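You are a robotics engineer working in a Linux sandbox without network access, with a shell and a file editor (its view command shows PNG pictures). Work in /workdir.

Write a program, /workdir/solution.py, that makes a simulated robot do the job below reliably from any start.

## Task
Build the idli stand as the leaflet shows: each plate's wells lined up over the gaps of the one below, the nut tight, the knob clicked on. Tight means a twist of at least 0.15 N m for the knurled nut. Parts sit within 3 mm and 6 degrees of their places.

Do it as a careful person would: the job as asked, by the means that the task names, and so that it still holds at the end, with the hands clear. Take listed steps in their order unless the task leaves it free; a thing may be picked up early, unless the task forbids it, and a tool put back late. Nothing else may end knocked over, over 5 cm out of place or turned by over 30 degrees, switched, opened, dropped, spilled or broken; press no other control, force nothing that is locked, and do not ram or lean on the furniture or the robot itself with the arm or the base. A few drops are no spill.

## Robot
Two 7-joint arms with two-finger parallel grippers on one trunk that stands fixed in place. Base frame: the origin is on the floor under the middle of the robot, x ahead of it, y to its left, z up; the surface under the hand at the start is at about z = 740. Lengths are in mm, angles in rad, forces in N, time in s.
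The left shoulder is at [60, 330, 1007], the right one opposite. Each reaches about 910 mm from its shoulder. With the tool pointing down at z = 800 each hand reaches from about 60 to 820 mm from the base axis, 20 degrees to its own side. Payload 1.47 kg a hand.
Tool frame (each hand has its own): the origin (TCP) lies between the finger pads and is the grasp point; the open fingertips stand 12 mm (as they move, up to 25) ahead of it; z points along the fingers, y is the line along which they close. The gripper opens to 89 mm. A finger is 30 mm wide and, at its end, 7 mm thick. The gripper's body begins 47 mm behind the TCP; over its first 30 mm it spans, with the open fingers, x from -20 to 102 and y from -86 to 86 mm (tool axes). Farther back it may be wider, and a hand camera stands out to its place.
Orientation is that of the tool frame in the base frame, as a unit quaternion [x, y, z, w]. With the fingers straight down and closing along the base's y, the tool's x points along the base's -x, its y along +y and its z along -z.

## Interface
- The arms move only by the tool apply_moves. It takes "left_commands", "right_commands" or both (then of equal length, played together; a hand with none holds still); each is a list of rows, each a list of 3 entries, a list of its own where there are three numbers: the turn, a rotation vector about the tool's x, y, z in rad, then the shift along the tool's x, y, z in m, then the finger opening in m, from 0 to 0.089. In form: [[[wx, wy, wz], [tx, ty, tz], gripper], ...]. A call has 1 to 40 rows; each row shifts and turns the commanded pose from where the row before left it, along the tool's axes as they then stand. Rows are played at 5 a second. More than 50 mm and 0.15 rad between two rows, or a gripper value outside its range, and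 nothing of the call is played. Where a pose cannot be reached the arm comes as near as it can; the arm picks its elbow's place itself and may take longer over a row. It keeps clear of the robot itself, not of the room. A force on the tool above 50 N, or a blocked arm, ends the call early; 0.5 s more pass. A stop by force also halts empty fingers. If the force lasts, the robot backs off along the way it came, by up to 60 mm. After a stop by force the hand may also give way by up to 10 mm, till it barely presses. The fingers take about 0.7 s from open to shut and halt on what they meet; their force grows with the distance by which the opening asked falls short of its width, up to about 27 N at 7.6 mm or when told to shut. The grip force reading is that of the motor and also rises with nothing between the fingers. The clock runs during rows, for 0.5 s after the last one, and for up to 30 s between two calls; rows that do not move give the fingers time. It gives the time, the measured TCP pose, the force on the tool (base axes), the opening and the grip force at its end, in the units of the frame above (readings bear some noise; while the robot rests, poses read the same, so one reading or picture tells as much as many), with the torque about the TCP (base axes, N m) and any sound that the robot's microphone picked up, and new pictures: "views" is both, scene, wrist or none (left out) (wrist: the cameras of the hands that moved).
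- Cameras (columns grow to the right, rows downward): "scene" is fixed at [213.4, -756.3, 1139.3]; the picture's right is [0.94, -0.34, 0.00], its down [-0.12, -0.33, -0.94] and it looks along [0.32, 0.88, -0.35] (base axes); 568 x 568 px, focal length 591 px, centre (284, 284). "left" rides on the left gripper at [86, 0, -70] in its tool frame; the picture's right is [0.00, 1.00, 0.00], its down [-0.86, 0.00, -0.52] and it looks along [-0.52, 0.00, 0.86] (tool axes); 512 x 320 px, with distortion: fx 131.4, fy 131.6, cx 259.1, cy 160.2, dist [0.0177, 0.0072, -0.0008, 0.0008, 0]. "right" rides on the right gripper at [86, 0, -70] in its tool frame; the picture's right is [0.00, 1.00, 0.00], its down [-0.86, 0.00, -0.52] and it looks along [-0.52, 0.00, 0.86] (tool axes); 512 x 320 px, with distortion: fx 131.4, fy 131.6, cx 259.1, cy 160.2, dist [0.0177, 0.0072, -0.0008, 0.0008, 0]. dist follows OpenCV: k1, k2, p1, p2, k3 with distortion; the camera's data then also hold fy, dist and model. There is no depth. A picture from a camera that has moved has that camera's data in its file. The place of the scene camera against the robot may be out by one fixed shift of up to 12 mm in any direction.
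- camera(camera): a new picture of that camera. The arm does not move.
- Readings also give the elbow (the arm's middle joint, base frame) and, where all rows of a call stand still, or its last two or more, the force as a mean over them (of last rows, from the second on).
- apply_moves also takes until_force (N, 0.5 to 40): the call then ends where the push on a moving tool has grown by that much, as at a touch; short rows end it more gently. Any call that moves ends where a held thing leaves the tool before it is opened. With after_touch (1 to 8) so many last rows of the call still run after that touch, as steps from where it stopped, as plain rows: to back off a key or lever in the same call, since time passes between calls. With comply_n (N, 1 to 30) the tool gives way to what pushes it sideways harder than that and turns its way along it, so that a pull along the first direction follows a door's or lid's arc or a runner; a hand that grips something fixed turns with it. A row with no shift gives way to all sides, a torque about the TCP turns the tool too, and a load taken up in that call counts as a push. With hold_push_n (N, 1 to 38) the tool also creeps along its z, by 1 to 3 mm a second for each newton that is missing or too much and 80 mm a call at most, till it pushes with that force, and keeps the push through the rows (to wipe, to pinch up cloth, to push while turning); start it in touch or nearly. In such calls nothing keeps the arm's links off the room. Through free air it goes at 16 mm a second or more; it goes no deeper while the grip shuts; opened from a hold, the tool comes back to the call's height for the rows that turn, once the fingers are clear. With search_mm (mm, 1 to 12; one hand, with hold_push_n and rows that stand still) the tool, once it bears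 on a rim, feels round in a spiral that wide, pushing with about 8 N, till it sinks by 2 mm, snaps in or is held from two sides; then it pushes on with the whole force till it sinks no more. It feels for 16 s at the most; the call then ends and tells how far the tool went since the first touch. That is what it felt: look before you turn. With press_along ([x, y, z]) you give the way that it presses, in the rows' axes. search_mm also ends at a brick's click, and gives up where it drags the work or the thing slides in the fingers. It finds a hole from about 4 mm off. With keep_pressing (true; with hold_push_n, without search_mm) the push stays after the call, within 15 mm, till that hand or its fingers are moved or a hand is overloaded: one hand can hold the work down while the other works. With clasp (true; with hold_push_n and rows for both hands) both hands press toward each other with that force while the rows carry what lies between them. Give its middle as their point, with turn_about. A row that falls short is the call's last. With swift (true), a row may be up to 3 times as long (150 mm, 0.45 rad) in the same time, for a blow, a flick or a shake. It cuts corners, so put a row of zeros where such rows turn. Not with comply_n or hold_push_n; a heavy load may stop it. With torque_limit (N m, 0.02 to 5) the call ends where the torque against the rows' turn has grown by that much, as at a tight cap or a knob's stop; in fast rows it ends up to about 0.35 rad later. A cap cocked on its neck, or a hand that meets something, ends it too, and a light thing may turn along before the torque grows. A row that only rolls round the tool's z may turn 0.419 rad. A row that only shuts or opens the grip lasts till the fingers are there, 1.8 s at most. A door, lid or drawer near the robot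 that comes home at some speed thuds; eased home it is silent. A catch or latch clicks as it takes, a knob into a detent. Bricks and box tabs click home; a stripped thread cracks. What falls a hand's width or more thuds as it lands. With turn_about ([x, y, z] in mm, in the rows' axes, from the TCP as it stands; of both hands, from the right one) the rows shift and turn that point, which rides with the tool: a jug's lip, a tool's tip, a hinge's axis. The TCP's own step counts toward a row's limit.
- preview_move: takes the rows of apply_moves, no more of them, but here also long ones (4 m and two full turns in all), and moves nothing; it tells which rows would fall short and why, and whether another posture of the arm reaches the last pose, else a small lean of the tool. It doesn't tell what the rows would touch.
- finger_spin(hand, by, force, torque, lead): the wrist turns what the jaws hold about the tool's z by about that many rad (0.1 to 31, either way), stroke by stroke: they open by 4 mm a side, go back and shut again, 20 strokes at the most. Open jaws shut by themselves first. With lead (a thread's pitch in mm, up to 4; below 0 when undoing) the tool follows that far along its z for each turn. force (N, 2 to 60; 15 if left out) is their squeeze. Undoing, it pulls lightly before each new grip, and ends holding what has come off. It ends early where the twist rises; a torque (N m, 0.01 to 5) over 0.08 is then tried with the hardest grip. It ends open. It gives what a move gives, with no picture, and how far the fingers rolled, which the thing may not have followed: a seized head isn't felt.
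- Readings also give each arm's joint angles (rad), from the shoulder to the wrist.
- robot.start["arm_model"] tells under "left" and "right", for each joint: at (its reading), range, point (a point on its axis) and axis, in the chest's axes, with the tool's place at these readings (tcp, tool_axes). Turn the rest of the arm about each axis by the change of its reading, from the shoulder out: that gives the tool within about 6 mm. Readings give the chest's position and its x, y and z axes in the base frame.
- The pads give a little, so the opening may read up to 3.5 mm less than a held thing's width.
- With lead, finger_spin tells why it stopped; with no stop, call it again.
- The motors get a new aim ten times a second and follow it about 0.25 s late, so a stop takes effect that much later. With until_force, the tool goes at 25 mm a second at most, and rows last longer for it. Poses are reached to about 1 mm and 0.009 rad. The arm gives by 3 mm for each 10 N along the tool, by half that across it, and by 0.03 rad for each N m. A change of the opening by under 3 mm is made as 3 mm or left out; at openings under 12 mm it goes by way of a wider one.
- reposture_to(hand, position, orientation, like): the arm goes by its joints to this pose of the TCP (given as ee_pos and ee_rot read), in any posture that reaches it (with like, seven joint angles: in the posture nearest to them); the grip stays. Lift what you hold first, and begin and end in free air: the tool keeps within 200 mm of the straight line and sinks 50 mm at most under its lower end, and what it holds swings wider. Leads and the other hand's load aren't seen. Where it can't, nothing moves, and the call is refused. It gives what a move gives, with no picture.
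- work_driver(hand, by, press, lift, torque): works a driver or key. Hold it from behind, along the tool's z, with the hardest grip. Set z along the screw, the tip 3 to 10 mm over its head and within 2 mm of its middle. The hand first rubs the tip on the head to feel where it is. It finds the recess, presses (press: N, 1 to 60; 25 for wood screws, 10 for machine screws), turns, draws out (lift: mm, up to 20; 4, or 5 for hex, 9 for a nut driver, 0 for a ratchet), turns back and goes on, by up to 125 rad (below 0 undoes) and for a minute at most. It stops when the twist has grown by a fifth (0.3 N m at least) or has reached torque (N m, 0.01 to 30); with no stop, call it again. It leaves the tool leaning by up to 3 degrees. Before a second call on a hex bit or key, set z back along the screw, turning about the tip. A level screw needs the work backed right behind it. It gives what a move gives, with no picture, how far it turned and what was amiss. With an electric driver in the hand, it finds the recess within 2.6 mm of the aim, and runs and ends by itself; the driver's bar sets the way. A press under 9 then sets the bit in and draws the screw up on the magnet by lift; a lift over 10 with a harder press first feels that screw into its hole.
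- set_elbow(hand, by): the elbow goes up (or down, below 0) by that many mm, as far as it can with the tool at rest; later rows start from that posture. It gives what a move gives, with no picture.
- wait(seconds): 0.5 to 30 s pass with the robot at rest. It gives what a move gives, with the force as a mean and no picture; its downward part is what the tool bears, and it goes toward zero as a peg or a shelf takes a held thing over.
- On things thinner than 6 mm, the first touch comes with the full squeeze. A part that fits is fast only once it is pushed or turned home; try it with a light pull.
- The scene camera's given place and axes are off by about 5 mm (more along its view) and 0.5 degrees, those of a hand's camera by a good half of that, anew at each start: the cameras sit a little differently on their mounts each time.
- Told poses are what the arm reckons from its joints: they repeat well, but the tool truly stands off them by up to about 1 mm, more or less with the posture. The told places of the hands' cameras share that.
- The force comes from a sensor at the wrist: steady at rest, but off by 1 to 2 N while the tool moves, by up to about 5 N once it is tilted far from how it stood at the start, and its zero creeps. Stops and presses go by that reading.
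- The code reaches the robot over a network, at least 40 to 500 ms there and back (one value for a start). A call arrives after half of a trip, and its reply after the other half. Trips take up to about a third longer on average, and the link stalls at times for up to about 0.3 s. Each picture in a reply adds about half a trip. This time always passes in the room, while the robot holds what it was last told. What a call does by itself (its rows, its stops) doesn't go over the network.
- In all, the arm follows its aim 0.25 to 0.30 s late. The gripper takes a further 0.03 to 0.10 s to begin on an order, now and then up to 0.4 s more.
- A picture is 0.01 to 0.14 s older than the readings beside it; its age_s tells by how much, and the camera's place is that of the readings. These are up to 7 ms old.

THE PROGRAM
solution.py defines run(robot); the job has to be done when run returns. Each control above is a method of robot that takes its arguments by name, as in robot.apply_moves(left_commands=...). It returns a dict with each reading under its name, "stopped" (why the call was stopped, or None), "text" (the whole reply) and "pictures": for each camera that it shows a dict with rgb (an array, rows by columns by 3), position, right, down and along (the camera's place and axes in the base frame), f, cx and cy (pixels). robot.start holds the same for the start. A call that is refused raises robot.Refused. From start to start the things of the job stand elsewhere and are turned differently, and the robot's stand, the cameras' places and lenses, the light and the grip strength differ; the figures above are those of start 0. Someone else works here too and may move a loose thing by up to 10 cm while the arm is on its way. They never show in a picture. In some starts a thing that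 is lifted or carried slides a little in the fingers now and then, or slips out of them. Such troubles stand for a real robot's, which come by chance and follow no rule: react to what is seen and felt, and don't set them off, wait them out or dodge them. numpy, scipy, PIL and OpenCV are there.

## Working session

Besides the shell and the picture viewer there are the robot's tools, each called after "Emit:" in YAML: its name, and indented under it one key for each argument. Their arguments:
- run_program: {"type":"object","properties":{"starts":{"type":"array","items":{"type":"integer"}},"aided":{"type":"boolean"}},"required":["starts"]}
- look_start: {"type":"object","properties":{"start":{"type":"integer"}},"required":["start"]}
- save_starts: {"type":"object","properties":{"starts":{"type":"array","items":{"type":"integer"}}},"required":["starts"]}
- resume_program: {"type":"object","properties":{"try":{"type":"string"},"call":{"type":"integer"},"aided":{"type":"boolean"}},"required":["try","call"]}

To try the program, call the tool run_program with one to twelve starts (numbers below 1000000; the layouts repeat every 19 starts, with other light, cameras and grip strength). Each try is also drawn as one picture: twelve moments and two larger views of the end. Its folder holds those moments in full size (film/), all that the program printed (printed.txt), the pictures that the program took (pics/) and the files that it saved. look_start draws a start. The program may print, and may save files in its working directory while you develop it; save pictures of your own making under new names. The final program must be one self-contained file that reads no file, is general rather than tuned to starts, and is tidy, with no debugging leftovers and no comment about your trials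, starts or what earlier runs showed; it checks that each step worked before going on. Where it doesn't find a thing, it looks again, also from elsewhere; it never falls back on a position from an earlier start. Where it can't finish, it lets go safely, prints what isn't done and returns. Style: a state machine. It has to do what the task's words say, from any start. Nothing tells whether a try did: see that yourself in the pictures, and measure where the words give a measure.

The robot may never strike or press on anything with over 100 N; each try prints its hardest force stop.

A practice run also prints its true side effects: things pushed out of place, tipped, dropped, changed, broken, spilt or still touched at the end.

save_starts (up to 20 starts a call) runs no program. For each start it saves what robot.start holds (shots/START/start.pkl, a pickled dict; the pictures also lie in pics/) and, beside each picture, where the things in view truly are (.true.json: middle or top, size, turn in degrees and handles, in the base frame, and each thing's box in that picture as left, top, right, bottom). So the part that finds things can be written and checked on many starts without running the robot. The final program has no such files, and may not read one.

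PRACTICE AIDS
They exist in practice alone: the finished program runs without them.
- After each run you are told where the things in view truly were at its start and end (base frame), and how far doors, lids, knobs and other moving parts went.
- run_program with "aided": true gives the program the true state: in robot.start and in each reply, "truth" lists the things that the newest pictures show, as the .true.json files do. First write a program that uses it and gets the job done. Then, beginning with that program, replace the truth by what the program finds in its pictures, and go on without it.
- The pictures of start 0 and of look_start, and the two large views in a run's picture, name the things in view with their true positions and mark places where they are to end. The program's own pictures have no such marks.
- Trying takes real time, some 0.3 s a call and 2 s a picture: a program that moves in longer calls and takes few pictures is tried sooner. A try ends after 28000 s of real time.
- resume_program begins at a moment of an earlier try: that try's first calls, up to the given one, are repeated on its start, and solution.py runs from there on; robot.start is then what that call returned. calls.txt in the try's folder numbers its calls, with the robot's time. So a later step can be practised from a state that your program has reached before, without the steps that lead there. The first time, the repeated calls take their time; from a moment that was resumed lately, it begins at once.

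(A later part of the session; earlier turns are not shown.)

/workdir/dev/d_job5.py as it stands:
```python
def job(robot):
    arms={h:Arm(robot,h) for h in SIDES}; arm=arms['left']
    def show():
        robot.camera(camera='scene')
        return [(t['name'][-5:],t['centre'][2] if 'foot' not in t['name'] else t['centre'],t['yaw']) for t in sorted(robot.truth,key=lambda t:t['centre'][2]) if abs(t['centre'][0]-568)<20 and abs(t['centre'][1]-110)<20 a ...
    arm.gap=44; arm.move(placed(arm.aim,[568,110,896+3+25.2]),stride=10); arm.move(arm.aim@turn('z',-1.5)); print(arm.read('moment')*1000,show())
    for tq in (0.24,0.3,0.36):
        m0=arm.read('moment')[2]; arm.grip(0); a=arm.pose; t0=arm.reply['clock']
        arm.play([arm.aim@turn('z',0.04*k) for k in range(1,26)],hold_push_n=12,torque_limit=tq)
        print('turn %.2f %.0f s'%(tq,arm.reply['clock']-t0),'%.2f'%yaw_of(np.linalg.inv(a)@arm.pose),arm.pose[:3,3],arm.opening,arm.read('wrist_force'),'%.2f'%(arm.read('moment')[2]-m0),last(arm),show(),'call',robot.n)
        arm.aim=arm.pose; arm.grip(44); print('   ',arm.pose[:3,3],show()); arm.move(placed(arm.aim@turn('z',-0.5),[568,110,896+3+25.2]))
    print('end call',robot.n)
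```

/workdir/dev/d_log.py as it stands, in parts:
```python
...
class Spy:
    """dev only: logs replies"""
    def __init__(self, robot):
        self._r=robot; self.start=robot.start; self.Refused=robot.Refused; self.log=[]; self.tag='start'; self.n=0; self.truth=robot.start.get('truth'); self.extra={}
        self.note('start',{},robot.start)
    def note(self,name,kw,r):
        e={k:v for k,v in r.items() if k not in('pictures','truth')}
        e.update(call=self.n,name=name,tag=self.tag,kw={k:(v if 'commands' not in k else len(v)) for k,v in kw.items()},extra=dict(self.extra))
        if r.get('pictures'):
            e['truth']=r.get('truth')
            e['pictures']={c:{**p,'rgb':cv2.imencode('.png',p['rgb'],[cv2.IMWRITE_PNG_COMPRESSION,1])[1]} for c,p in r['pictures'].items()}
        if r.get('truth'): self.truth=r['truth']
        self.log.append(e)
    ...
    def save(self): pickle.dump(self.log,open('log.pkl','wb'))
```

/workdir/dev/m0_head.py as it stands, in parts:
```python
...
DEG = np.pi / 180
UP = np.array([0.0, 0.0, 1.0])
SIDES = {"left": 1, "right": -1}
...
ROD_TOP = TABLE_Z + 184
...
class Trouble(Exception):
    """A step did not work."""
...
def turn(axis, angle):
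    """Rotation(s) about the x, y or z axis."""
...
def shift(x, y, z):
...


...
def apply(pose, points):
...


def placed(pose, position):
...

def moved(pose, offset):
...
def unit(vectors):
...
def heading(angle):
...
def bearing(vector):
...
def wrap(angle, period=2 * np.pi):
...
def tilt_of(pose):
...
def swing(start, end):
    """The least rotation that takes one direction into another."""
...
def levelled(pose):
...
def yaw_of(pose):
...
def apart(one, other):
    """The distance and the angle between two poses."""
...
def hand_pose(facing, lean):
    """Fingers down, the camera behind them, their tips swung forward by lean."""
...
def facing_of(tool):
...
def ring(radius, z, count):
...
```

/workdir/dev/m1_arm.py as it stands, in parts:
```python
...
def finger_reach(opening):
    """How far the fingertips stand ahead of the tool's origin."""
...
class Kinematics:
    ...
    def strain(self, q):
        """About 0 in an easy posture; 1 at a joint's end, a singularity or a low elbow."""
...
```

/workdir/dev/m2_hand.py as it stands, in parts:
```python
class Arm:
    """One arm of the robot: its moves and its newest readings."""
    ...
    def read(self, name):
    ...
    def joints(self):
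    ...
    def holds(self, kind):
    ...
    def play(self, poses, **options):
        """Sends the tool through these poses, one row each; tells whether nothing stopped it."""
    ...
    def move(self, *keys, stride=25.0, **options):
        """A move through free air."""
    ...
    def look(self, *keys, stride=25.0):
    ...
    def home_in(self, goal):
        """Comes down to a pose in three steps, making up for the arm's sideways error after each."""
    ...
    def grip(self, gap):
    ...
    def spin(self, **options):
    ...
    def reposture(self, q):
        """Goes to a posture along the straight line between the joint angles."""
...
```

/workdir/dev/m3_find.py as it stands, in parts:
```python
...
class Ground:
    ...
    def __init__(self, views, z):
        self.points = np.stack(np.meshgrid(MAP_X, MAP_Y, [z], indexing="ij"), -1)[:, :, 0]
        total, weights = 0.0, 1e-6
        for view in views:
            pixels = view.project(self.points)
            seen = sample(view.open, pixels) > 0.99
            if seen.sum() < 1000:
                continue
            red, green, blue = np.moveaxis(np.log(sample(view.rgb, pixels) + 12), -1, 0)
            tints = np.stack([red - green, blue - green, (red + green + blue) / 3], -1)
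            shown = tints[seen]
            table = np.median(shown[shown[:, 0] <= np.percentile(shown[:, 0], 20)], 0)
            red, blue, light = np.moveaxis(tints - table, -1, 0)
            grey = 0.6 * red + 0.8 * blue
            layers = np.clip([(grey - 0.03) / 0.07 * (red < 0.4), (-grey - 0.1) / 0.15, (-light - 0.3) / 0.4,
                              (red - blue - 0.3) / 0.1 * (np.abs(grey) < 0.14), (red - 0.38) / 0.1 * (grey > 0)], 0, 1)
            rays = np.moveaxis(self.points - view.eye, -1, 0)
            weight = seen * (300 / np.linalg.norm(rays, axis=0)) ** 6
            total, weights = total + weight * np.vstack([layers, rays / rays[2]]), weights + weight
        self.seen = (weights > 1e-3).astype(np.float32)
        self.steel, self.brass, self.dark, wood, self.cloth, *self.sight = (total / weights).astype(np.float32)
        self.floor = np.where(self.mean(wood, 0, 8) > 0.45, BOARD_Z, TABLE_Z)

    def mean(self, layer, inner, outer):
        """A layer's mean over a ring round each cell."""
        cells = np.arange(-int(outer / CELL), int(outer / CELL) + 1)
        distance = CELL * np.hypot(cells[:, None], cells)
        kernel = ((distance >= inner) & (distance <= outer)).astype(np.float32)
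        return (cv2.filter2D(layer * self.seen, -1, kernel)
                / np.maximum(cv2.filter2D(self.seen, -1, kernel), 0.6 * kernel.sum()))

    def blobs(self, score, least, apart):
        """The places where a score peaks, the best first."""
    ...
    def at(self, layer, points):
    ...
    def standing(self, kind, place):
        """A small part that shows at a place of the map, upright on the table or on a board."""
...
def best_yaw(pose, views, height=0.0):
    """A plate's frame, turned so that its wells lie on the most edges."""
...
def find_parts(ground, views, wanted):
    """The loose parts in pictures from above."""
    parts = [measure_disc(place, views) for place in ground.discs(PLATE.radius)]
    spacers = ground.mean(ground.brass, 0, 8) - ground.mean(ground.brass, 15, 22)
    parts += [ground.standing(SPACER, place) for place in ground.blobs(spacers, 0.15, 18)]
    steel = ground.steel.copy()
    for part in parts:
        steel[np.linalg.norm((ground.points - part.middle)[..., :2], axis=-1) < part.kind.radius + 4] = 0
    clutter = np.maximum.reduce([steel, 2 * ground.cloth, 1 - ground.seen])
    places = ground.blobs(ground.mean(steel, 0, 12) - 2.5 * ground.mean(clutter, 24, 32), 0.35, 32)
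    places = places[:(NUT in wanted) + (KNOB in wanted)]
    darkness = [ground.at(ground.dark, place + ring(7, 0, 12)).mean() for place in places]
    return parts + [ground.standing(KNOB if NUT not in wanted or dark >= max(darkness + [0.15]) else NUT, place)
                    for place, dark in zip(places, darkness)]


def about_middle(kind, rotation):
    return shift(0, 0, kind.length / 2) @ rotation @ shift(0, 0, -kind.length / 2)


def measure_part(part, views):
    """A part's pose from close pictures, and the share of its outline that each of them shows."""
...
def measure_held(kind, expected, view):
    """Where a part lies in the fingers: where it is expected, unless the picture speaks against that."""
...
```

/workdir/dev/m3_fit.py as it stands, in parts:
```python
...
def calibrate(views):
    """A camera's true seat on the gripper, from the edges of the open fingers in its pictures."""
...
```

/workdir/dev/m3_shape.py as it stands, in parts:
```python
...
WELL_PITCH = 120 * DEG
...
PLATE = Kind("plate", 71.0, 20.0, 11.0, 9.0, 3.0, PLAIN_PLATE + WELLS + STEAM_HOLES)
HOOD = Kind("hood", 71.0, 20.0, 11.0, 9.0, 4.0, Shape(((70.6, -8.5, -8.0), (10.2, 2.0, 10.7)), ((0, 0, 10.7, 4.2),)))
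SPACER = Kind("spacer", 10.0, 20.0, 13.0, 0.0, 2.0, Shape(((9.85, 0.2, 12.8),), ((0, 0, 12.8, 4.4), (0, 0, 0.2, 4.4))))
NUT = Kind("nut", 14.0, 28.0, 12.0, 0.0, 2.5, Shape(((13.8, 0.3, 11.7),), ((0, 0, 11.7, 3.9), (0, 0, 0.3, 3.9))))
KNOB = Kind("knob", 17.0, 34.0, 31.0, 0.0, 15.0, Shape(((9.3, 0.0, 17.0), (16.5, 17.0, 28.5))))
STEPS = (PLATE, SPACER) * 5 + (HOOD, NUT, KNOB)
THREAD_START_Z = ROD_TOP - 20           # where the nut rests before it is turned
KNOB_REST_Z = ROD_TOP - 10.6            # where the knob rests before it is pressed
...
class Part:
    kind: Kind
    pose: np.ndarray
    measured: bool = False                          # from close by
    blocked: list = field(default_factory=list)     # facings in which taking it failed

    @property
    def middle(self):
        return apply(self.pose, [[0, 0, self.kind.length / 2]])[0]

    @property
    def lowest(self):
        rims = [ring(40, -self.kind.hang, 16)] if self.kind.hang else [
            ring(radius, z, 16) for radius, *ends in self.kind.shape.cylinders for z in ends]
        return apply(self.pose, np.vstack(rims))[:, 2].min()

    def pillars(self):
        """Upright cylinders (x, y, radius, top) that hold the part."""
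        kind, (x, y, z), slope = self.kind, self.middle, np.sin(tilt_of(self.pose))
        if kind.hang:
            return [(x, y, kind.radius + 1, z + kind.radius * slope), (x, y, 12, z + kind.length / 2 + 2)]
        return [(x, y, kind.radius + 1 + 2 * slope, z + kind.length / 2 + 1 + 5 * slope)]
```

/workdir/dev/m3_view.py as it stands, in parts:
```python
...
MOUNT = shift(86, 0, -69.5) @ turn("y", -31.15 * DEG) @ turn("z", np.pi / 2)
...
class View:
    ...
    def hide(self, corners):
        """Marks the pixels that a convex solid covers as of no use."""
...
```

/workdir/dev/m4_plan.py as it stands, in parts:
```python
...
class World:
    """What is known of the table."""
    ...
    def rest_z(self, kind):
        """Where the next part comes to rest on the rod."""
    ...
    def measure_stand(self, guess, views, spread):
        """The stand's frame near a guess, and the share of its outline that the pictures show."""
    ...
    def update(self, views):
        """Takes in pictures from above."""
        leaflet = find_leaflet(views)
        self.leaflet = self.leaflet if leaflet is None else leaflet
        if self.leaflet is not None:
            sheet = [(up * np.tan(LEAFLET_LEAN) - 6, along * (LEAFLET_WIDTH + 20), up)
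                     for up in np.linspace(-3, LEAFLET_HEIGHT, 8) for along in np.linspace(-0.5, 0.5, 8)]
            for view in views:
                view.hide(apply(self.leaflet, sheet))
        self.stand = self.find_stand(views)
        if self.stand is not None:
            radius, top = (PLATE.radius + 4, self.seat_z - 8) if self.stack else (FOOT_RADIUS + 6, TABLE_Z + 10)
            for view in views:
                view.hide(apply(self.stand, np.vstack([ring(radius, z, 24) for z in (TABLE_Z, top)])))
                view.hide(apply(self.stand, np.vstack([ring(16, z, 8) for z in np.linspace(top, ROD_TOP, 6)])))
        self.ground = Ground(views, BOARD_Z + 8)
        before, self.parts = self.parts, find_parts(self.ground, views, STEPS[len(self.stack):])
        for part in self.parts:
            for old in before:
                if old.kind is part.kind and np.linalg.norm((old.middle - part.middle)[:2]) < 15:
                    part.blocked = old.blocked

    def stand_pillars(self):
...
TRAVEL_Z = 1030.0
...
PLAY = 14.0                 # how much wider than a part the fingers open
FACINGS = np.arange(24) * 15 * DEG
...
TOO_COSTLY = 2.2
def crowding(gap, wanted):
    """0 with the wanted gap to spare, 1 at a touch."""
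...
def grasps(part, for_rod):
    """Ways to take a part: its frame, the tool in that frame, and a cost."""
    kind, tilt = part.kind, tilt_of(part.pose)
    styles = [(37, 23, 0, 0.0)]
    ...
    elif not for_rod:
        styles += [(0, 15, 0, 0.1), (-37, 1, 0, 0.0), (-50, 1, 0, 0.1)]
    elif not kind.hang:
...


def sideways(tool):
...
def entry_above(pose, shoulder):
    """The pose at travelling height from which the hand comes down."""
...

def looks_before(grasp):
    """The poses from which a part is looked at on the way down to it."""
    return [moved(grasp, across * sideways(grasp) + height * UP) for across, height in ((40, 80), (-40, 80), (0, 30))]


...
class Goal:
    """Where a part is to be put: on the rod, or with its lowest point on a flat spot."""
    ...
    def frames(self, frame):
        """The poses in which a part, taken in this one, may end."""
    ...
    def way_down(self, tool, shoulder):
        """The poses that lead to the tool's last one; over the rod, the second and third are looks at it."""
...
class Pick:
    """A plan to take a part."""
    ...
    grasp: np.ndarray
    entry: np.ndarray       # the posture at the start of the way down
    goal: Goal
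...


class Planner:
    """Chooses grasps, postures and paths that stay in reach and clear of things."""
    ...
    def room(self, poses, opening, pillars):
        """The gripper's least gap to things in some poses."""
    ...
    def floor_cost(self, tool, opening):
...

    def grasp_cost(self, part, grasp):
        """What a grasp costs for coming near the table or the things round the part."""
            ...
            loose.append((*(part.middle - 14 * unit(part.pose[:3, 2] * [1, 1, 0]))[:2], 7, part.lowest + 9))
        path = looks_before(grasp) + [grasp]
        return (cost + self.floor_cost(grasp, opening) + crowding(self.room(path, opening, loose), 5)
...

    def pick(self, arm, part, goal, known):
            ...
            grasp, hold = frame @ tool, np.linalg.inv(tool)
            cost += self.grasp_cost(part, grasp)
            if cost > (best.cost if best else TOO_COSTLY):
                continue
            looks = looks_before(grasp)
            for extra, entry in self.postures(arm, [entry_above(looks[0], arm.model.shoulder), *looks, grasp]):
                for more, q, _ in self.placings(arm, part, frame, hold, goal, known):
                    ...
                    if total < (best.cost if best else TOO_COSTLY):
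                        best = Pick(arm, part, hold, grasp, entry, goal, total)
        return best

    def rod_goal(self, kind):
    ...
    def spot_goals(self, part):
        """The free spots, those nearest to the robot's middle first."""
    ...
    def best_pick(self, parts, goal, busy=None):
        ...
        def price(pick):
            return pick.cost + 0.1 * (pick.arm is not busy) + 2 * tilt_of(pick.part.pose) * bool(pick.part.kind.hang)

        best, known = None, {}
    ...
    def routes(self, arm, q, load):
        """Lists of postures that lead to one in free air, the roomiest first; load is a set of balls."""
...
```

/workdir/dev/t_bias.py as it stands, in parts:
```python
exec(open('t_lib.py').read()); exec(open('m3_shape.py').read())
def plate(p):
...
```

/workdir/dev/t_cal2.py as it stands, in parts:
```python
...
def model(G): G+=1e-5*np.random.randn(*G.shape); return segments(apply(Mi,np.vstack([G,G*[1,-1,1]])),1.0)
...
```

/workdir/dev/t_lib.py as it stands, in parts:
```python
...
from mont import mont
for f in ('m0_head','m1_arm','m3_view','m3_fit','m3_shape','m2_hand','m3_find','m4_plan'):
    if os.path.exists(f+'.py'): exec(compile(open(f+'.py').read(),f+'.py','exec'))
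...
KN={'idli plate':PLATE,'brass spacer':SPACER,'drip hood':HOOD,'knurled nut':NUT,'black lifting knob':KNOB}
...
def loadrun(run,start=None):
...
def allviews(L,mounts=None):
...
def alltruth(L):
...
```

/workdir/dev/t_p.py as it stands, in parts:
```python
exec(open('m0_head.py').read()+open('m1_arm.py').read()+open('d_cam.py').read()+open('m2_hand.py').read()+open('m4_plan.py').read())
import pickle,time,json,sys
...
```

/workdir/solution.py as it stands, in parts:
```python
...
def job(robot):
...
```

```bash
cd /workdir/dev; python3 - <<'E'
s=open('m3_find.py').read()
a=s.index("    places = ground.blobs(ground.mean(steel"); b=s.index("def about_middle")
s=s[:a]+'''    score = ground.mean(steel, 0, 12) - 2.5 * ground.mean(clutter, 24, 32)
    places = ground.blobs(score, 0.35, 32)[:5] if KNOB in wanted else []
    darkness = [ground.at(ground.dark, place + ring(7, 0, 12)).mean() for place in places]
    black = np.clip(sum(darkness[:2]) / 2, 0.12, 0.45) if NUT in wanted else -1
    for place, dark in zip(places, darkness):
        parts.append(ground.standing(KNOB if dark > black else NUT, place))
        parts[-1].doubt = 2 * max(0.0, 0.7 - ground.at(score, [place])[0])
    return parts


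'''+s[b:]
s=s.replace("        self.seen = (weights > 1e-3).astype(np.float32)\n","        self.seen = np.pad((weights > 1e-3)[3:-3, 3:-3], 3).astype(np.float32)\n")
s=s.replace("    clutter = np.maximum.reduce([steel, 2 * ground.cloth, 1 - ground.seen])\n","")
s=s.replace("score = ground.mean(steel, 0, 12) - 2.5 * ground.mean(clutter, 24, 32)","""bare = ground.mean(1 - np.maximum(steel, 2 * ground.cloth), 24, 32, 0.9)
    score = ground.mean(steel, 0, 12) - 2.5 * (1 - bare)""")
s=s.replace('''    def mean(self, layer, inner, outer):
        """A layer's mean over a ring round each cell."""''','''    def mean(self, layer, inner, outer, share=0.6):
        """A layer's mean over a ring round each cell; it fades where less than a share of that was seen."""''')
s=s.replace("0.6 * kernel.sum()","share * kernel.sum()")
open('m3_find.py','w').write(s)
s=open('m3_shape.py').read()
s=s.replace('''    blocked: list = field''','''    doubt: float = 0.0                              # that it is what it seemed from above
    blocked: list = field''')
open('m3_shape.py','w').write(s)
s=open('m4_plan.py').read()
s=s.replace("                    part.blocked = old.blocked\n","                    part.blocked, part.doubt = old.blocked, max(part.doubt, old.doubt)\n")
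s=s.replace('''            return pick.cost + 0.1 * (pick.arm is not busy) + 2 * tilt_of(pick.part.pose) * bool(pick.part.kind.hang)
''','''            return pick.cost + pick.part.doubt + 0.1 * (pick.arm is not busy) + 0.3 * tilt_of(pick.part.pose)
''')
open('m4_plan.py','w').write(s)
E
cat > m5_job.py <<'E'


# --------------------------------------------------------------------------------------- job

# Where each hand looks down from: x, y from the table's middle to its own side, turn of its facing, lean.
TABLE_MIDDLE_Y = 85.0
STATIONS = (((550, 190, 25, -15), (550, 390, 35, -20), (400, 300, 35, -25)),
            ((480, 110, 30, -20), (640, 330, 25, -15), (450, 470, 35, -25), (330, 220, 35, -25)),
            ((600, 250, 25, -10), (560, 500, 35, -15), (400, 130, 30, -25), (330, 400, 35, -25)))

# Where the rod is felt for, along the hand's facing and across it; the camera is least sure along it.
PROBES = sorted(((along, across) for along in np.arange(-4, 5) * 1.3 for across in (-1.3, 0, 1.3)
                 if abs(along) < 3 or not across), key=lambda probe: np.hypot(probe[0], 1.6 * probe[1]))

THREAD_PITCH = 1.25
TIGHT = 0.22                # N m; the nut is turned till the wrist feels this, well over what is asked
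SURE = 0.42                 # the least share of an outline that a picture must show
MOST_TROUBLES = 8           # for one part


class State(Enum):
    SURVEY = auto()
    CHOOSE = auto()
    APPROACH = auto()
    GRASP = auto()
    CARRY = auto()
    THREAD = auto()
    SEAT = auto()
    REGRIP = auto()
    CLICK = auto()
    RELEASE = auto()
    SCREW = auto()
    TIGHTEN = auto()
    SET_DOWN = auto()
    RECOVER = auto()
    FINISH = auto()


class Job:
    """The state machine.  Each state is a method that does one step, checks it and names the next state."""

    def __init__(self, robot):
        self.robot, self.world = robot, World()
        self.arms = [Arm(robot, side) for side in SIDES]
        self.planner = Planner(self.world, self.arms)
        self.arm = self.arms[0]
        self.pick = self.hold = self.seat_pose = None
        self.on_rod = False         # whether the part in the hand may be on the rod
        self.surveys = self.troubles = self.misses = 0

    def run(self):
        state = State.SURVEY
        while state is not State.FINISH:
            try:
                state = getattr(self, state.name.lower())()
            except (Trouble, self.robot.Refused) as trouble:
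                print(f"{state.name.lower()}: {trouble}")
                self.troubles += 1
                state = State.RECOVER if self.troubles < MOST_TROUBLES else State.FINISH
        self.finish()

    @property
    def kind(self):
        return self.pick.part.kind

    @property
    def held(self):
        """The pose of the part in the hand."""
        return self.arm.pose @ self.hold

    def load(self, arm):
        """Balls round what an arm holds, in its tool's axes."""
        if arm is not self.arm or self.hold is None:
            return np.zeros((0, 4))
        points = apply(self.hold, ring(self.kind.radius - 10, (self.kind.length - self.kind.hang) / 2, 14))
        return np.column_stack([points, np.full(len(points), 18 if self.kind is KNOB else 12)])

    # ---- moves that several states share

    def rise(self, arm):
        """Takes a hand out from among the things, up to travelling height."""
        if arm.aim[2, 3] < ROD_TOP + 50 and not len(self.load(arm)):
            arm.move(arm.aim @ shift(0, 0, -40), stride=12)
        stand = self.world.stand
        if stand is not None and np.linalg.norm((arm.aim - stand)[:2, 3]) < 110 and arm.aim[2, 3] < ROD_TOP + 75:
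            arm.move(moved(arm.aim, (ROD_TOP + 80 - arm.aim[2, 3]) * UP))
        if arm.aim[2, 3] < ROD_TOP + 75:
            arm.move(entry_above(arm.aim, arm.model.shoulder))

    def travel(self, arm, q):
        self.rise(arm)
        for route in self.planner.routes(arm, q, self.load(arm)):
            try:
                for posture in route:
                    arm.reposture(posture)
                return
            except self.robot.Refused:
                continue
        raise Trouble(f"the {arm.side} arm finds no free way")

    def park(self, arm):
        if not arm.parked:
            out = SIDES[arm.side]
            postures = arm.model.postures(shift(380, out * 480, 1050) @ hand_pose(out * 30 * DEG, 0), 3)
            self.travel(arm, min(postures, key=lambda q: arm.model.strain(q) + 0.1 * np.abs(q - arm.joints).max()))
            arm.parked = True

    def take_turn(self, arm, q):
        """Parks the other arm and brings this one to a posture."""
        for other in self.arms:
            if other is not arm:
                self.park(other)
        self.arm = arm
        self.travel(arm, q)

    def check_hold(self, view):
        """Makes sure that the part is still in the fingers, and learns how it lies there."""
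        if not self.arm.holds(self.kind):
            raise Trouble(f"the {self.kind.name} has left the fingers")
        pose, _ = measure_held(self.kind, view.tool @ self.hold, view)
        self.hold = np.linalg.inv(view.tool) @ pose

    def tool_for(self, position, yaw=None):
        """The tool's pose that holds the part level at a position."""
        frame = levelled(self.arm.aim @ self.hold)
        if yaw is not None:
            frame = turn("z", wrap(yaw - yaw_of(frame), WELL_PITCH)) @ frame
        return placed(frame, position) @ np.linalg.inv(self.hold)

    def wanted_yaw(self):
        """For a plate, the yaw that puts its wells over the gaps of the one below."""
        return yaw_of(self.world.stand) + WELL_PITCH / 2 if self.kind is PLATE and self.world.stack else None

    def feel_down(self, z, force, stride):
        """Lowers the held part's origin toward a height; tells whether something stopped it."""
        drop = self.held[2, 3] - z
        touched = drop > 0 and self.arm.feel(moved(self.arm.aim, -drop * UP), force, stride)
        if not self.arm.holds(self.kind):
            raise Trouble(f"the {self.kind.name} has left the fingers")
        return touched

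    # ---- states

    def survey(self):
        """Looks over the table with both hands, from other places each time."""
        views = []
        for arm in self.arms:
            own = [arm.view()] if self.surveys == 0 and arm.reply is self.robot.start else []
            for x, y, facing, lean in STATIONS[self.surveys % len(STATIONS)]:
                out = SIDES[arm.side]
                position = np.array([x, TABLE_MIDDLE_Y + out * y, TRAVEL_Z])
                tool = hand_pose(bearing(position - arm.model.shoulder) + out * facing * DEG, lean * DEG)
                postures = arm.model.postures(placed(tool, position), 4)
                if postures:
                    self.take_turn(arm, min(postures, key=lambda q: np.abs(q - arm.joints).max()))
                    own.append(arm.look())
            if arm.mount is MOUNT:
                arm.mount = calibrate(own)
            for view in own:
                view.pose = view.tool @ arm.mount
            views += own
        self.surveys += 1
        self.world.update(views)
        if self.world.stand is None or self.world.leaflet is None and self.surveys < len(STATIONS):
            raise Trouble("the stand or the leaflet is not to be seen")
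        return State.CHOOSE

    def choose(self):
        """Settles on the next part, the arm and the grasp."""
        stack = self.world.stack
        if NUT in stack and not self.world.nut_tight:
            return State.SCREW
        if len(stack) == len(STEPS):
            return State.FINISH
        pick = self.planner.choose(STEPS[len(stack)], self.arm)
        if pick is None:
            raise Trouble(f"no {STEPS[len(stack)].name} is in sight and in reach")
        self.pick = pick
        return State.APPROACH

    def approach(self):
        """Comes down over the part and measures it in three pictures."""
        pick = self.pick
        arm, part = pick.arm, pick.part
        self.take_turn(arm, pick.entry)
        arm.gap = part.kind.width + PLAY
        first, second, _ = looks_before(pick.grasp)
        part.blocked.append(facing_of(pick.grasp))
        views = [arm.look(entry_above(first, arm.model.shoulder), first), arm.look(second)]
        for last in (False, True):
            pose, shown = measure_part(part, views)
            if shown.mean() < SURE or shown[-1] < min(SURE, shown[0] - 0.15):
                part.blocked.pop()
                part.doubt += 0.3
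                raise Trouble(f"the {part.kind.name} is not where it was seen")
            frame = pick.grasp @ pick.hold
            if part.kind is PLATE:
                frame = pose @ turn("z", np.rint(bearing(pose[:3, :3].T @ frame[:3, 0]) / WELL_PITCH) * WELL_PITCH)
            else:
                axis = pose[:3, 2] * (np.sign(pose[:3, 2] @ frame[:3, 2]) if part.kind in (SPACER, NUT) else 1)
                frame = swing(frame[:3, 2], axis) @ frame
                frame = placed(frame, Part(part.kind, pose).middle - axis * part.kind.length / 2)
            part.pose, part.measured = pose, True
            grasp = frame @ np.linalg.inv(pick.hold)
            distance, angle = apart(grasp, pick.grasp)
            part.blocked.pop()
            if distance > 20 or angle > 12 * DEG or self.planner.grasp_cost(part, grasp) > pick.cost + 0.5:
                self.misses += 1
                if self.misses > 3:
                    part.blocked.append(facing_of(grasp))
                    raise Trouble(f"the {part.kind.name} lies awkwardly")
                return State.CHOOSE
            part.blocked.append(facing_of(grasp))
            pick.grasp = grasp
            if not last:
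                views.append(arm.look(looks_before(grasp)[2]))
        return State.GRASP

    def grasp(self):
        """Feels its way down, shuts the fingers and lifts the part."""
        arm, part, grasp = self.arm, self.pick.part, self.pick.grasp
        frame = grasp @ self.pick.hold
        if arm.feel(moved(grasp, 6 * UP), 4, 3.5) or arm.feel(grasp, 3, 1.5):
            if arm.pose[2, 3] > grasp[2, 3] + 3:
                raise Trouble(f"something is in the way of the {part.kind.name}")
            arm.move(moved(arm.aim, UP))
        arm.grip(0)
        if not arm.holds(part.kind):
            raise Trouble(f"the fingers missed the {part.kind.name}")
        seen = np.linalg.inv(arm.pose) @ frame
        squared = swing(seen[:3, 2], unit(seen[:3, 2] * [1, 0, 1])) @ seen
        self.hold = placed(squared, seen[:3, 3] * [1, 0, 1])
        part.blocked.pop()
        self.world.parts.remove(part)
        if part.kind.hang and tilt_of(part.pose) < 2.5 * DEG:
            self.world.spots.append(np.append(part.middle[:2], part.lowest))
        arm.move(moved(arm.aim, 10 * UP), stride=4)
        self.check_hold(arm.look(moved(arm.aim, 45 * UP), stride=15))
        self.misses = 0
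        return State.CARRY if self.pick.goal.on_rod else State.SET_DOWN

    def bring_over(self, goal):
        """Carries the part to the start of its way down to a goal; gives that way."""
        arm = self.arm
        self.rise(arm)
        placings = self.planner.placings(arm, self.pick.part, self.pick.grasp @ self.hold, self.hold, goal, {})
        if not placings:
            raise Trouble(f"the {self.kind.name} cannot be brought to its place as it is held")
        _, q, tool = min(placings, key=lambda placing: placing[0] + 0.08 * np.abs(placing[1] - arm.joints).max())
        self.travel(arm, q)
        return goal.way_down(tool, arm.model.shoulder)

    def carry(self):
        """Brings the part over the stand, and measures the rod and the hold in two pictures."""
        arm, world = self.arm, self.world
        way = self.bring_over(self.planner.rod_goal(self.kind))
        views = [arm.look(pose) for pose in way[1:3]]
        self.check_hold(views[-1])
        for view in views:
            outline = [ring(self.kind.radius + 1.5, z, 24) for z in (-self.kind.hang * (self.kind is HOOD), self.kind.length)]
            view.hide(apply(view.tool @ self.hold, np.vstack(outline + [ring(self.kind.radius - 12, -self.kind.hang, 24)])))
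        stand, shown = world.measure_stand(world.stand, views, 3)
        if shown < SURE:
            raise Trouble("the stand is not where it was seen")
        world.stand = stand
        return State.THREAD

    def thread(self):
        """Feels for the rod's tip with the bore, by light touches."""
        arm = self.arm
        ahead, side = heading(facing_of(arm.aim)), sideways(arm.aim)
        seen = self.world.stand[:3, 3] + ROD_TOP * UP
        untried, tried = [(arm.rod_offset + along) * ahead + across * side for along, across in PROBES], []
        arm.move(self.tool_for(seen + max(self.held[2, 3] - ROD_TOP, 20) * UP, self.wanted_yaw()))
        while untried and len(tried) < (len(PROBES) if self.misses else 9):
            offset = untried.pop(0)
            if any(np.linalg.norm(offset - old) < 0.6 for old in tried):
                continue
            tried.append(offset)
            self.seat_pose = self.tool_for(seen + offset + (self.world.rest_z(self.kind) - ROD_TOP) * UP, self.wanted_yaw())
            self.on_rod = True
            above = arm.home_in(moved(self.seat_pose, (ROD_TOP + 4 - self.world.rest_z(self.kind)) * UP))
            free = arm.read("wrist_force")
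            touched = arm.feel(moved(above, -11 * UP), 2.2, 0.6)
            if not arm.holds(self.kind):
                raise Trouble(f"the {self.kind.name} has left the fingers")
            if not touched or self.held[2, 3] < ROD_TOP - 5:
                arm.rod_offset = np.clip((arm.rod_offset + offset @ ahead) / 2, -1.8, 0.8)
                return State.SEAT
            push = (arm.read("wrist_force") - free) * [1, 1, 0]
            if np.linalg.norm(push) > 0.6:
                untried.insert(0, (self.held[:3, 3] - seen) * [1, 1, 0] + 1.1 * unit(push))
            arm.move(moved(arm.aim, 5 * UP), stride=3)
        self.on_rod, self.misses = False, self.misses + 1
        arm.move(moved(arm.aim, 15 * UP))
        if self.misses > 1:
            raise Trouble(f"the {self.kind.name} does not find the rod")
        return State.CARRY

    def seat(self):
        """Lowers the part along the rod till it rests, and checks its height and its turn."""
        arm, rest = self.arm, self.world.rest_z(self.kind)
        for _ in range(8):
            free = arm.read("wrist_force")
            stages = ((max(ROD_TOP - 36, rest + 6), 1.5), (rest + 6, 4.0), (rest - 5, 0.8))
            touched = any(self.feel_down(z, 3.5, stride) for z, stride in stages)
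            push = (arm.read("wrist_force") - free) * [1, 1, 0]
            self.check_hold(arm.look())
            wanted = self.wanted_yaw()
            turned = wanted is not None and abs(wrap(wanted - yaw_of(self.held), WELL_PITCH)) > 2.5 * DEG
            if touched and abs(self.held[2, 3] - rest) < 2.8 and not turned:
                self.seat_pose = arm.aim
                return State.CLICK if self.kind is KNOB else State.RELEASE
            arm.move(self.tool_for(self.held[:3, 3] + 3 * UP + 0.7 * unit(push) * (np.linalg.norm(push) > 0.6), wanted), stride=2)
        raise Trouble(f"the {self.kind.name} does not go down to its seat")

    def regrip(self):
        """Takes hold of a part that should lie on the rod."""
        arm = self.arm
        arm.grip(self.kind.width + PLAY)
        arm.move(moved(self.seat_pose, max(arm.aim[2, 3] - self.seat_pose[2, 3], 8) * UP), stride=10)
        arm.feel(self.seat_pose, 3, 3)
        arm.grip(0)
        if not arm.holds(self.kind):
            self.on_rod = False
            raise Trouble(f"the {self.kind.name} is not on the rod")
        self.hold = self.pick.hold
        if self.kind is PLATE:
            self.hold = np.linalg.inv(arm.pose) @ best_yaw(self.held, [arm.look()])
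        arm.move(moved(arm.aim, 3 * UP), stride=2)
        return State.SEAT

    def click(self):
        """Presses the knob home; where it is not heard to snap, tries it with a light pull."""
        arm = self.arm
        for force in (18, 26):
            rest = arm.aim
            arm.feel(moved(rest, -force / 2 * UP), force, 0.8)
            heard = "snap" in str(arm.reply.get("heard"))
            arm.aim = arm.pose
            if heard or arm.feel(moved(rest, 5 * UP), 4 + max(arm.read("wrist_force")[2], 0), 0.6):
                return State.RELEASE
            self.feel_down(KNOB_REST_Z - 3, 3, 0.8)
        raise Trouble("the knob does not click on")

    def release(self):
        """Lets go, backs off and checks the stack in a picture."""
        arm, world, wanted = self.arm, self.world, self.wanted_yaw()
        guess = turn("z", yaw_of(self.held) if self.kind is PLATE else yaw_of(world.stand))
        guess[:2, 3] = self.held[:2, 3]
        arm.grip(self.kind.width + PLAY)
        self.hold, self.on_rod, world.stand = None, False, guess
        world.stack.append(self.kind)
        view = arm.look(arm.aim @ shift(0, 0, -12), arm.aim @ shift(0, 0, -60), stride=12)
        stand, shown = world.measure_stand(guess, [view], 1.5)
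        if self.kind is PLATE and shown > SURE:
            if wanted is not None and abs(wrap(yaw_of(stand) - wanted, WELL_PITCH)) > 4 * DEG:
                world.stack.pop()
                world.stand, self.on_rod = placed(turn("z", wanted - WELL_PITCH / 2), guess[:3, 3]), True
                raise Trouble("the plate has turned out of line")
            world.stand = placed(stand, guess[:3, 3])
        self.troubles = self.misses = 0
        if shown < SURE - 0.1:
            raise Trouble("the stack does not look as it should")
        return State.CHOOSE

    def screw(self):
        """Takes the nut from straight above and runs it down the thread."""
        world = self.world
        reach = finger_reach(NUT.width)
        options = []
        for arm in self.arms:
            for facing in FACINGS:
                tool = placed(hand_pose(facing, 0), world.stand[:3, 3] + (THREAD_START_Z + 3 + reach) * UP)
                path = [moved(tool, 70 * UP), tool]
                cost = crowding(self.planner.room(path, NUT.width + PLAY, []), 20) + 0.1 * (arm is not self.arm)
                options += [(cost + extra + 0.05 * abs(q[6]), arm, q, tool) for extra, q in self.planner.postures(arm, path)]
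        if not options:
            raise Trouble("no arm reaches the nut from above")
        _, arm, q, tool = min(options, key=lambda option: option[0])
        self.take_turn(arm, q)
        arm.gap = NUT.width + PLAY
        stand, shown = world.measure_stand(world.stand, [arm.look(), arm.look(moved(tool, 35 * UP))], 3)
        if shown < SURE - 0.1:
            raise Trouble("the stand is not where it was seen")
        tool, world.stand = moved(tool, stand[:3, 3] - world.stand[:3, 3]), stand
        if arm.feel(arm.home_in(moved(tool, 16 * UP)) @ shift(0, 0, 16), 4, 2.5):
            raise Trouble("something is in the way of the nut")
        for _ in range(5):
            arm.spin(by=15, force=15, torque=0.18, lead=THREAD_PITCH)
            if arm.reply["stopped"] or arm.pose[2, 3] - reach < world.seat_z - NUT.length + 0.5:
                return State.TIGHTEN
        raise Trouble("the nut does not come down")

    def tighten(self):
        """Turns the nut tight, pressing down so that the stand does not turn with it."""
        arm, world = self.arm, self.world
        height = world.seat_z - NUT.length + 3 + finger_reach(NUT.width)
        for _ in range(5):
            start = placed(arm.aim, np.append(arm.aim[:2, 3], height))
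            arm.move(start @ turn("z", np.clip(-0.6 - arm.model.roll * arm.joints[6], -1.5, 1.5)))
            arm.grip(0)
            if not arm.holds(NUT):
                raise Trouble("the fingers missed the nut")
            slack = arm.read("moment")[2]
            arm.play([arm.aim @ turn("z", 0.04 * k) for k in range(1, 26)], hold_push_n=12, torque_limit=0.45)
            twist_felt = abs(arm.read("moment")[2] - slack)
            arm.aim = arm.pose
            arm.grip(NUT.width + PLAY)
            if twist_felt > TIGHT:
                world.nut_tight, self.troubles = True, 0
                return State.CHOOSE
        raise Trouble("the nut does not get tight")

    def set_down(self):
        """Puts the part in the hand on a free spot, from where it can be taken better."""
        arm, part, world = self.arm, self.pick.part, self.world
        goals = [self.pick.goal] if not self.pick.goal.on_rod else self.planner.spot_goals(part)
        goals.append(Goal(part.kind, np.append(part.middle[:2], part.lowest), FACINGS, False))
        frame = self.pick.grasp @ self.hold
        way = self.bring_over(next((goal for goal in goals
                                    if self.planner.placings(arm, part, frame, self.hold, goal, {})), goals[-1]))
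        arm.move(*way[1:-1], stride=20)
        arm.feel(moved(way[-1], -12 * UP), 2.5, 1.5)
        world.parts.append(Part(part.kind, self.held))
        self.hold = None
        arm.grip(part.kind.width + PLAY)
        return State.SURVEY if self.pick.goal.on_rod or not self.pick.goal.yaws.size else State.CHOOSE

    def recover(self):
        """After a trouble: finds a part on the rod again, or frees the hand and looks anew."""
        arm = self.arm
        arm.aim, self.misses = arm.pose, 0
        holding = self.hold is not None and arm.holds(self.kind)
        if self.on_rod and not holding:
            return State.REGRIP
        if holding:
            if self.on_rod:
                arm.move(moved(arm.aim, max(ROD_TOP + 20 - self.held[2, 3], 0) * UP), stride=4)
                self.on_rod = False
            self.pick.goal.on_rod = True
            return State.SET_DOWN
        self.hold = None
        if arm.gap == 0:
            arm.grip(max(arm.opening, SPACER.width) + PLAY)
        return State.SURVEY

    def finish(self):
        """Lets go, takes the hands away and tells what is not done."""
        holding = self.hold is not None and self.arm.holds(self.kind)
        for step in ([self.set_down] if holding and not self.on_rod else []) + [self.let_go] + [
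                lambda arm=arm: self.park(arm) for arm in sorted(self.arms, key=lambda arm: arm is not self.arm)]:
            try:
                step()
            except (Trouble, self.robot.Refused) as trouble:
                print(f"finish: {trouble}")
        missing = [f"{kind.name} (step {n})" for n, kind in enumerate(STEPS, 1) if n > len(self.world.stack)]
        if NUT in self.world.stack and not self.world.nut_tight:
            missing.insert(0, "tightening the nut")
        print("Not done: " + ", ".join(missing) if missing else "The idli stand is built.")

    def let_go(self):
        self.hold = None
        if self.arm.gap == 0:
            self.arm.grip(min(self.arm.opening + PLAY, 89))
E
cat > m6_run.py <<'E'


def run(robot):
    Job(robot).run()
E
cat > d_run.py <<'E'

def _wrap_all():
    import functools
    g=globals()
    for st in State:
        name=st.name.lower(); f=getattr(Job,name)
        def w(self,f=f,name=name):
            r=self.robot; r.tag=name; r.job=self; r.extra=dict(step=len(self.world.stack),kind=self.pick.part.kind.name if self.pick else None)
            t0=time.process_time(); out=f(self); a=self.arm; x=''
            if name=='choose' and out is State.APPROACH: p=self.pick; x='%s %s %s cost %.2f %s'%(p.part.kind.name,p.arm.side,p.part.middle,p.cost,'' if p.goal.on_rod else 'STAGE')
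            if name=='survey': x=str(self.world.stand[:2,3])+' '+' '.join('%s(%.0f,%.0f)'%(p.kind.name[0],*p.middle[:2]) for p in self.world.parts)
            if name in('grasp',): x='open %.1f'%a.opening
            if name in('thread','seat','click'): x='%s %s'%(self.held[:3,3],a.reply.get('heard') or '')
            if name in('screw','tighten'): x='%s %s'%(a.pose[:3,3],a.reply['stopped'])
            r.say('[%d t%.0f c%d cpu%.0f] %s %s'%(len(self.world.stack),a.reply['clock'],r.n,time.process_time()-t0,name,x)); return out
        setattr(Job,name,w)
    def rec(name,f,fmt):
        def w(*a):
            out=f(*a); SPY.say('     %s %s'%(name,fmt(a,out))); SPY.log[-1].setdefault('fits',[]).append((name,a[0].pose.copy() if name=='part' else a[1].copy(),out)); return out
        return w
    g['measure_part']=rec('part',measure_part,lambda a,o:'%s tilt %.0f %s'%(o[0][:3,3],tilt_of(o[0])/DEG,(o[1]*100).round()))
    g['measure_held']=rec('held',measure_held,lambda a,o:'%s %.1f deg %s'%((np.linalg.inv(a[1])@o[0])[:3,3],apart(a[1],o[0])[1]/DEG,(o[1]*100).round()))
    World.measure_stand=rec('stand',World.measure_stand,lambda a,o:'%s yaw %.1f %.0f'%(o[0][:2,3],yaw_of(o[0])/DEG,o[1]*100))
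    feel=Arm.feel
    def f2(self,goal,force,stride):
        f0=self.read('wrist_force'); out=feel(self,goal,force,stride); j=SPY.job
        if SPY.tag in('thread','seat','click') or out: SPY.say('     feel %s %s dF %s'%(out,(j.held if j.hold is not None else self.pose)[:3,3],self.read('wrist_force')-f0))
        return out
    Arm.feel=f2
def run(robot):
    global SPY
    np.set_printoptions(precision=1,suppress=True,linewidth=190)
    SPY=robot=Spy(robot); _wrap_all(); job=Job(robot)
    globals()['print']=lambda s:(SPY.say('!! '+s),__import__('builtins').print(s[:90],'@',len(job.world.stack)))
    try: job.run()
    except Exception:
        import traceback; print(traceback.format_exc()[-90:]); SPY.say(traceback.format_exc())
    SPY.log[0]['mounts']={a.side:a.mount for a in job.arms}; robot.save()
E
python3 - <<'E'
s=open('d_log.py').read()
s=s.replace("self.extra={}\n","self.extra={}; self.out=open('trace.txt','w')\n",1).replace("    def note(","    def say(self,s): self.out.write(s+'\\n'); self.out.flush()\n    def note(")
open('d_log.py','w').write(s)
E
cat > build.sh <<'E'
#!/bin/bash
# build.sh dev | final
cd /workdir/dev; M="m0_head.py m1_arm.py m3_view.py m3_fit.py m3_shape.py m3_find.py m2_hand.py m4_plan.py m5_job.py"
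if [ "$1" = final ]; then cat $M m6_run.py > ../solution.py; else cat $M d_log.py ${2:-d_run.py} > ../solution.py; fi; python3 -m py_compile ../solution.py
E
sed -i "s/'m2_hand','m3_find','m4_plan')/'m3_find','m2_hand','m4_plan','m5_job')/" t_lib.py; ./build.sh dev; python3 -m pyflakes ../solution.py 2>&1 | head
```

```text
python3.13: No module named pyflakes
```

```bash
cd /workdir/dev; cat > t_plan.py <<'E'
exec(open('t_lib.py').read())
class R: pass
def setup(s):
    L=loadrun(15,s); r=R(); r.start=pickle.load(open(f'/workdir/shots/{s}/start.pkl','rb')); arms=[Arm(r,h) for h in SIDES]
    w=World(); w.update(allviews(L)); return w,Planner(w,arms),arms,alltruth(L)
if __name__=='__main__':
  for s in map(int,sys.argv[1:]):
    w,pl,arms,T=setup(s); t0=time.time(); busy=arms[0]; out=''
    for p in w.parts:
        t=min([t for t in T if t['name'] in KN],key=lambda t:np.linalg.norm(np.array(t['centre'])-p.middle))
        if t['tilt']==0: p.pose=placed(levelled(p.pose),np.append(p.pose[:2,3],t['centre'][2]-(p.kind.length-p.kind.hang)/2))
    while len(w.stack)<13:
        k=STEPS[len(w.stack)]; p=pl.choose(k,busy)
        if not p: out+=f' NONE {k.name}'; break
        out+=f' {k.name[0]}{p.arm.side[0].upper()}{p.cost:.1f}'; busy=p.arm; w.parts.remove(p.part)
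        if k.hang: w.spots.append(np.append(p.part.middle[:2],p.part.lowest))
        if not p.goal.on_rod:
            w.parts.append(Part(k,p.goal.frames(p.part.pose)[0])); out+='*'
            if out.count('*')>6: break
            continue
        if k is PLATE:
            _,_,tool=min(pl.placings(p.arm,p.part,p.grasp@p.hold,p.hold,p.goal,{}),key=lambda x:x[0]+0.08*np.abs(x[1]-p.entry).max())
            w.stand=placed(turn('z',yaw_of(tool@p.hold)),w.stand[:3,3])
        w.stack.append(k)
    print(s,s%19,out,'%.0fs'%(time.time()-t0))
E
(python3 t_plan.py 22 24 25 27 28 29 & python3 t_plan.py 30 31 33 35 36 37; wait) 2>&1 | tail -30
```

```text
30 11  pL0.0 sL0.0 pL0.0 sL0.0 pL0.1 sL0.0 pL0.0 sR0.0 pR0.2 sR0.5* sR0.0 hR0.0 nR0.0 kR0.0 4s
31 12  pL0.0 sL0.0 pL0.0 sL0.0 pL0.0 sL0.0 pL0.0 sL0.1 pL0.0 sL0.1 hL0.0 nL0.1 kL0.2 5s
33 14  pL0.0 sL0.0 pL0.0 sL0.0 pL0.1 sL0.0 pL0.0 sL0.0 pL0.0 sR0.1 hR0.1 nR0.1 kR0.1 4s
35 16  pL0.0 sL0.0 pL0.0 sL0.0 pL0.1 sL0.1 pL0.0 sL0.1 pL0.0 sL0.1 hL0.0 nR0.0 kR0.0 5s
36 17  pL0.0 sL0.0 pL0.0 sL0.0 pL0.1 sL0.0 pL0.0 sL0.0 pL0.1 sL0.1 hL0.1 nR0.0 kR0.0 5s
37 18  pL0.1 sL0.0 pL0.0 sL0.0 pL0.0 sL0.0 pL0.0 sR0.0 pR0.0 sR0.3 hR0.0 nR0.0 kR0.0 5s
22 3  pL0.0 sL0.0 pL0.1 sL0.0 pL0.1 sL0.0 pL0.0 sR0.0 pR0.1 sR2.0* sR0.0 hR0.0 nR0.0 kR0.0 4s
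24 5  pL0.0 sL0.0 pL0.1 sL0.0 pL0.0 sL0.0 pL0.1 sL0.1 pL0.0 sL0.3 hL0.0 nR0.1 kR0.0 5s
25 6  pL0.0 sL0.1 pL0.0 sL0.0 pL0.1 sL0.0 pL0.0 sL0.1 pL0.0 sR0.0 hR0.0 nR0.0 kR0.0 6s
27 8  pL0.0 sL0.0 pL0.0 sL0.0 pL0.0 sL0.0 pL0.1 sL0.2 pL0.1 sR0.0 hR0.0 nR0.0 kR0.0 4s
28 9  pL0.0 sL0.0 pL0.1 sL0.0 pL0.1 sL0.1 pL0.0 sL0.0 pL0.0 sR0.0 hR0.0 nR0.0 kR0.0 5s
29 10  pL0.1 sL0.0 pL0.1 sL0.0 pL0.0 sL0.0 pL0.1 sR0.0 pR0.1 sR0.0 hR0.0 nR0.3* nR0.0 kR0.0 4s
```

```bash
cd /workdir/dev; cat > t_plan2.py <<'E'
exec(open('t_plan.py').read().split("if __name__")[0])
w,pl,arms,T=setup(22); p=max(w.parts,key=lambda p:p.middle[0]); print(p.middle,w.leaflet[:2,3]); arm=arms[1]
w.parts=[q for q in w.parts if q.kind is not PLATE]
rows=[]
for frame,tool,cost in grasps(p,False):
    g=frame@tool; c=pl.grasp_cost(p,g); looks=looks_before(g); ps=pl.postures(arm,[entry_above(looks[0],arm.model.shoulder),*looks,g])
    if ps: rows.append((c+min(x[0] for x in ps),c,pl.floor_cost(g,34),facing_of(g)/DEG%360,np.arcsin(g[:3,2]@heading(facing_of(g)))/DEG))
print(np.array(sorted(rows)[:8]))
for s,xy in ((35,(591,552)),(36,(548,556))):
    w,pl,arms,T=setup(s); p=min(w.parts,key=lambda p:np.linalg.norm(p.middle[:2]-xy)); w.stack=list(STEPS[:9])
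    w.spots=[np.append(q.middle[:2],749) for q in w.parts if q.kind is PLATE]; w.parts=[q for q in w.parts if q.kind not in(PLATE,SPACER)]+[p]; out=''
    for d in range(0,180,15):
        p.pose=shift(*xy,750-6.5)@about_middle(SPACER,turn('z',d*DEG)@turn('y',90*DEG)); k=pl.choose(SPACER,arms[0])
        out+=f' {d}:'+(f'{k.cost:.1f}{"" if k.goal.on_rod else "*"}/{np.arccos(-k.grasp[2,2])/DEG:.0f}' if k else 'NONE')
    print(s,out)
E
python3 t_plan2.py
```

```text
[ 876.91 -221.15  746.5 ] [807.5  32.5]
[[  1.82   1.66   0.   210.   -50.  ]
 [ 12.37  12.27   0.   195.   -37.  ]
 [ 12.65  12.27   0.    15.    37.  ]
 [ 15.31  15.21   0.   180.   -37.  ]
 [ 16.29  15.21   0.     0.    37.  ]
 [ 16.52  16.36   0.   165.   -50.  ]]
35  0:NONE 15:1.2*/0 30:1.5*/0 45:0.8/45 60:0.6/37 75:0.4/53 90:0.3/53 105:0.4/53 120:0.3/53 135:0.3/53 150:0.4/53 165:0.5/45
36  0:0.6/53 15:1.2*/0 30:1.5*/0 45:0.9/37 60:0.3/53 75:0.4/53 90:0.3/53 105:0.3/53 120:0.3/53 135:0.3/53 150:0.4/53 165:0.3/53
```

```bash
cd /workdir/dev; python3 - <<'E'
s=open('m4_plan.py').read()
s=s.replace('''def looks_before(grasp):
    """The poses from which a part is looked at on the way down to it."""
    return [moved(grasp, across * sideways(grasp) + height * UP) for across, height in ((40, 80), (-40, 80), (0, 30))]
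''','''def looks_before(grasp, skew):
    """The poses from which a part is looked at on the way down to it; skew sets the first two aside."""
    return [moved(grasp, across * sideways(grasp) + height * UP)
            for across, height in ((skew + 40, 80), (skew - 40, 80), (0, 30))]
''')
s=s.replace('''    entry: np.ndarray       # the posture''','''    skew: float
    entry: np.ndarray       # the posture''')
s=s.replace("    def grasp_cost(self, part, grasp):","    def grasp_cost(self, part, grasp, skew):").replace("path = looks_before(grasp) + [grasp]","path = looks_before(grasp, skew) + [grasp]")
s=s.replace('''            cost += self.grasp_cost(part, grasp)
            if cost > (best.cost if best else TOO_COSTLY):
                continue
            looks = looks_before(grasp)
''','''            cost, skew = min((cost + self.grasp_cost(part, grasp, skew) + abs(skew) / 400, skew) for skew in (0, 40, -40))
            if cost > (best.cost if best else TOO_COSTLY):
                continue
            looks = looks_before(grasp, skew)
''').replace("Pick(arm, part, hold, grasp, entry, goal, total)","Pick(arm, part, hold, grasp, skew, entry, goal, total)")
s=s.replace("styles += [(0, 15, 0, 0.1), (-37, 1, 0, 0.0), (-50, 1, 0, 0.1)]","styles += [(0, 15, 0, 0.1), (-37, 1, 0, 0.0), (-50, 1, 0, 0.1), (-58, 1, 0, 0.3)]")
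open('m4_plan.py','w').write(s)
s=open('m5_job.py').read()
s=s.replace("looks_before(pick.grasp)","looks_before(pick.grasp, pick.skew)").replace("looks_before(grasp)[2]","looks_before(grasp, pick.skew)[2]").replace("grasp_cost(part, grasp)","grasp_cost(part, grasp, pick.skew)")
open('m5_job.py','w').write(s)
E
python3 t_plan.py 22 29 30; ./build.sh dev
```

```text
22 3  pL0.0 sL0.0 pL0.1 sL0.0 pL0.1 sL0.0 pL0.0 sR0.0 pR0.1 sR1.7* sR0.0 hR0.0 nR0.0 kR0.0 4s
29 10  pL0.1 sL0.0 pL0.1 sL0.0 pL0.0 sL0.0 pL0.1 sR0.0 pR0.1 sR0.0 hR0.0 nR0.2* nR0.0 kR0.0 4s
30 11  pL0.0 sL0.0 pL0.0 sL0.0 pL0.1 sL0.0 pL0.0 sR0.0 pR0.2 sR1.2 hR0.0 nR0.0 kR0.0 5s
```

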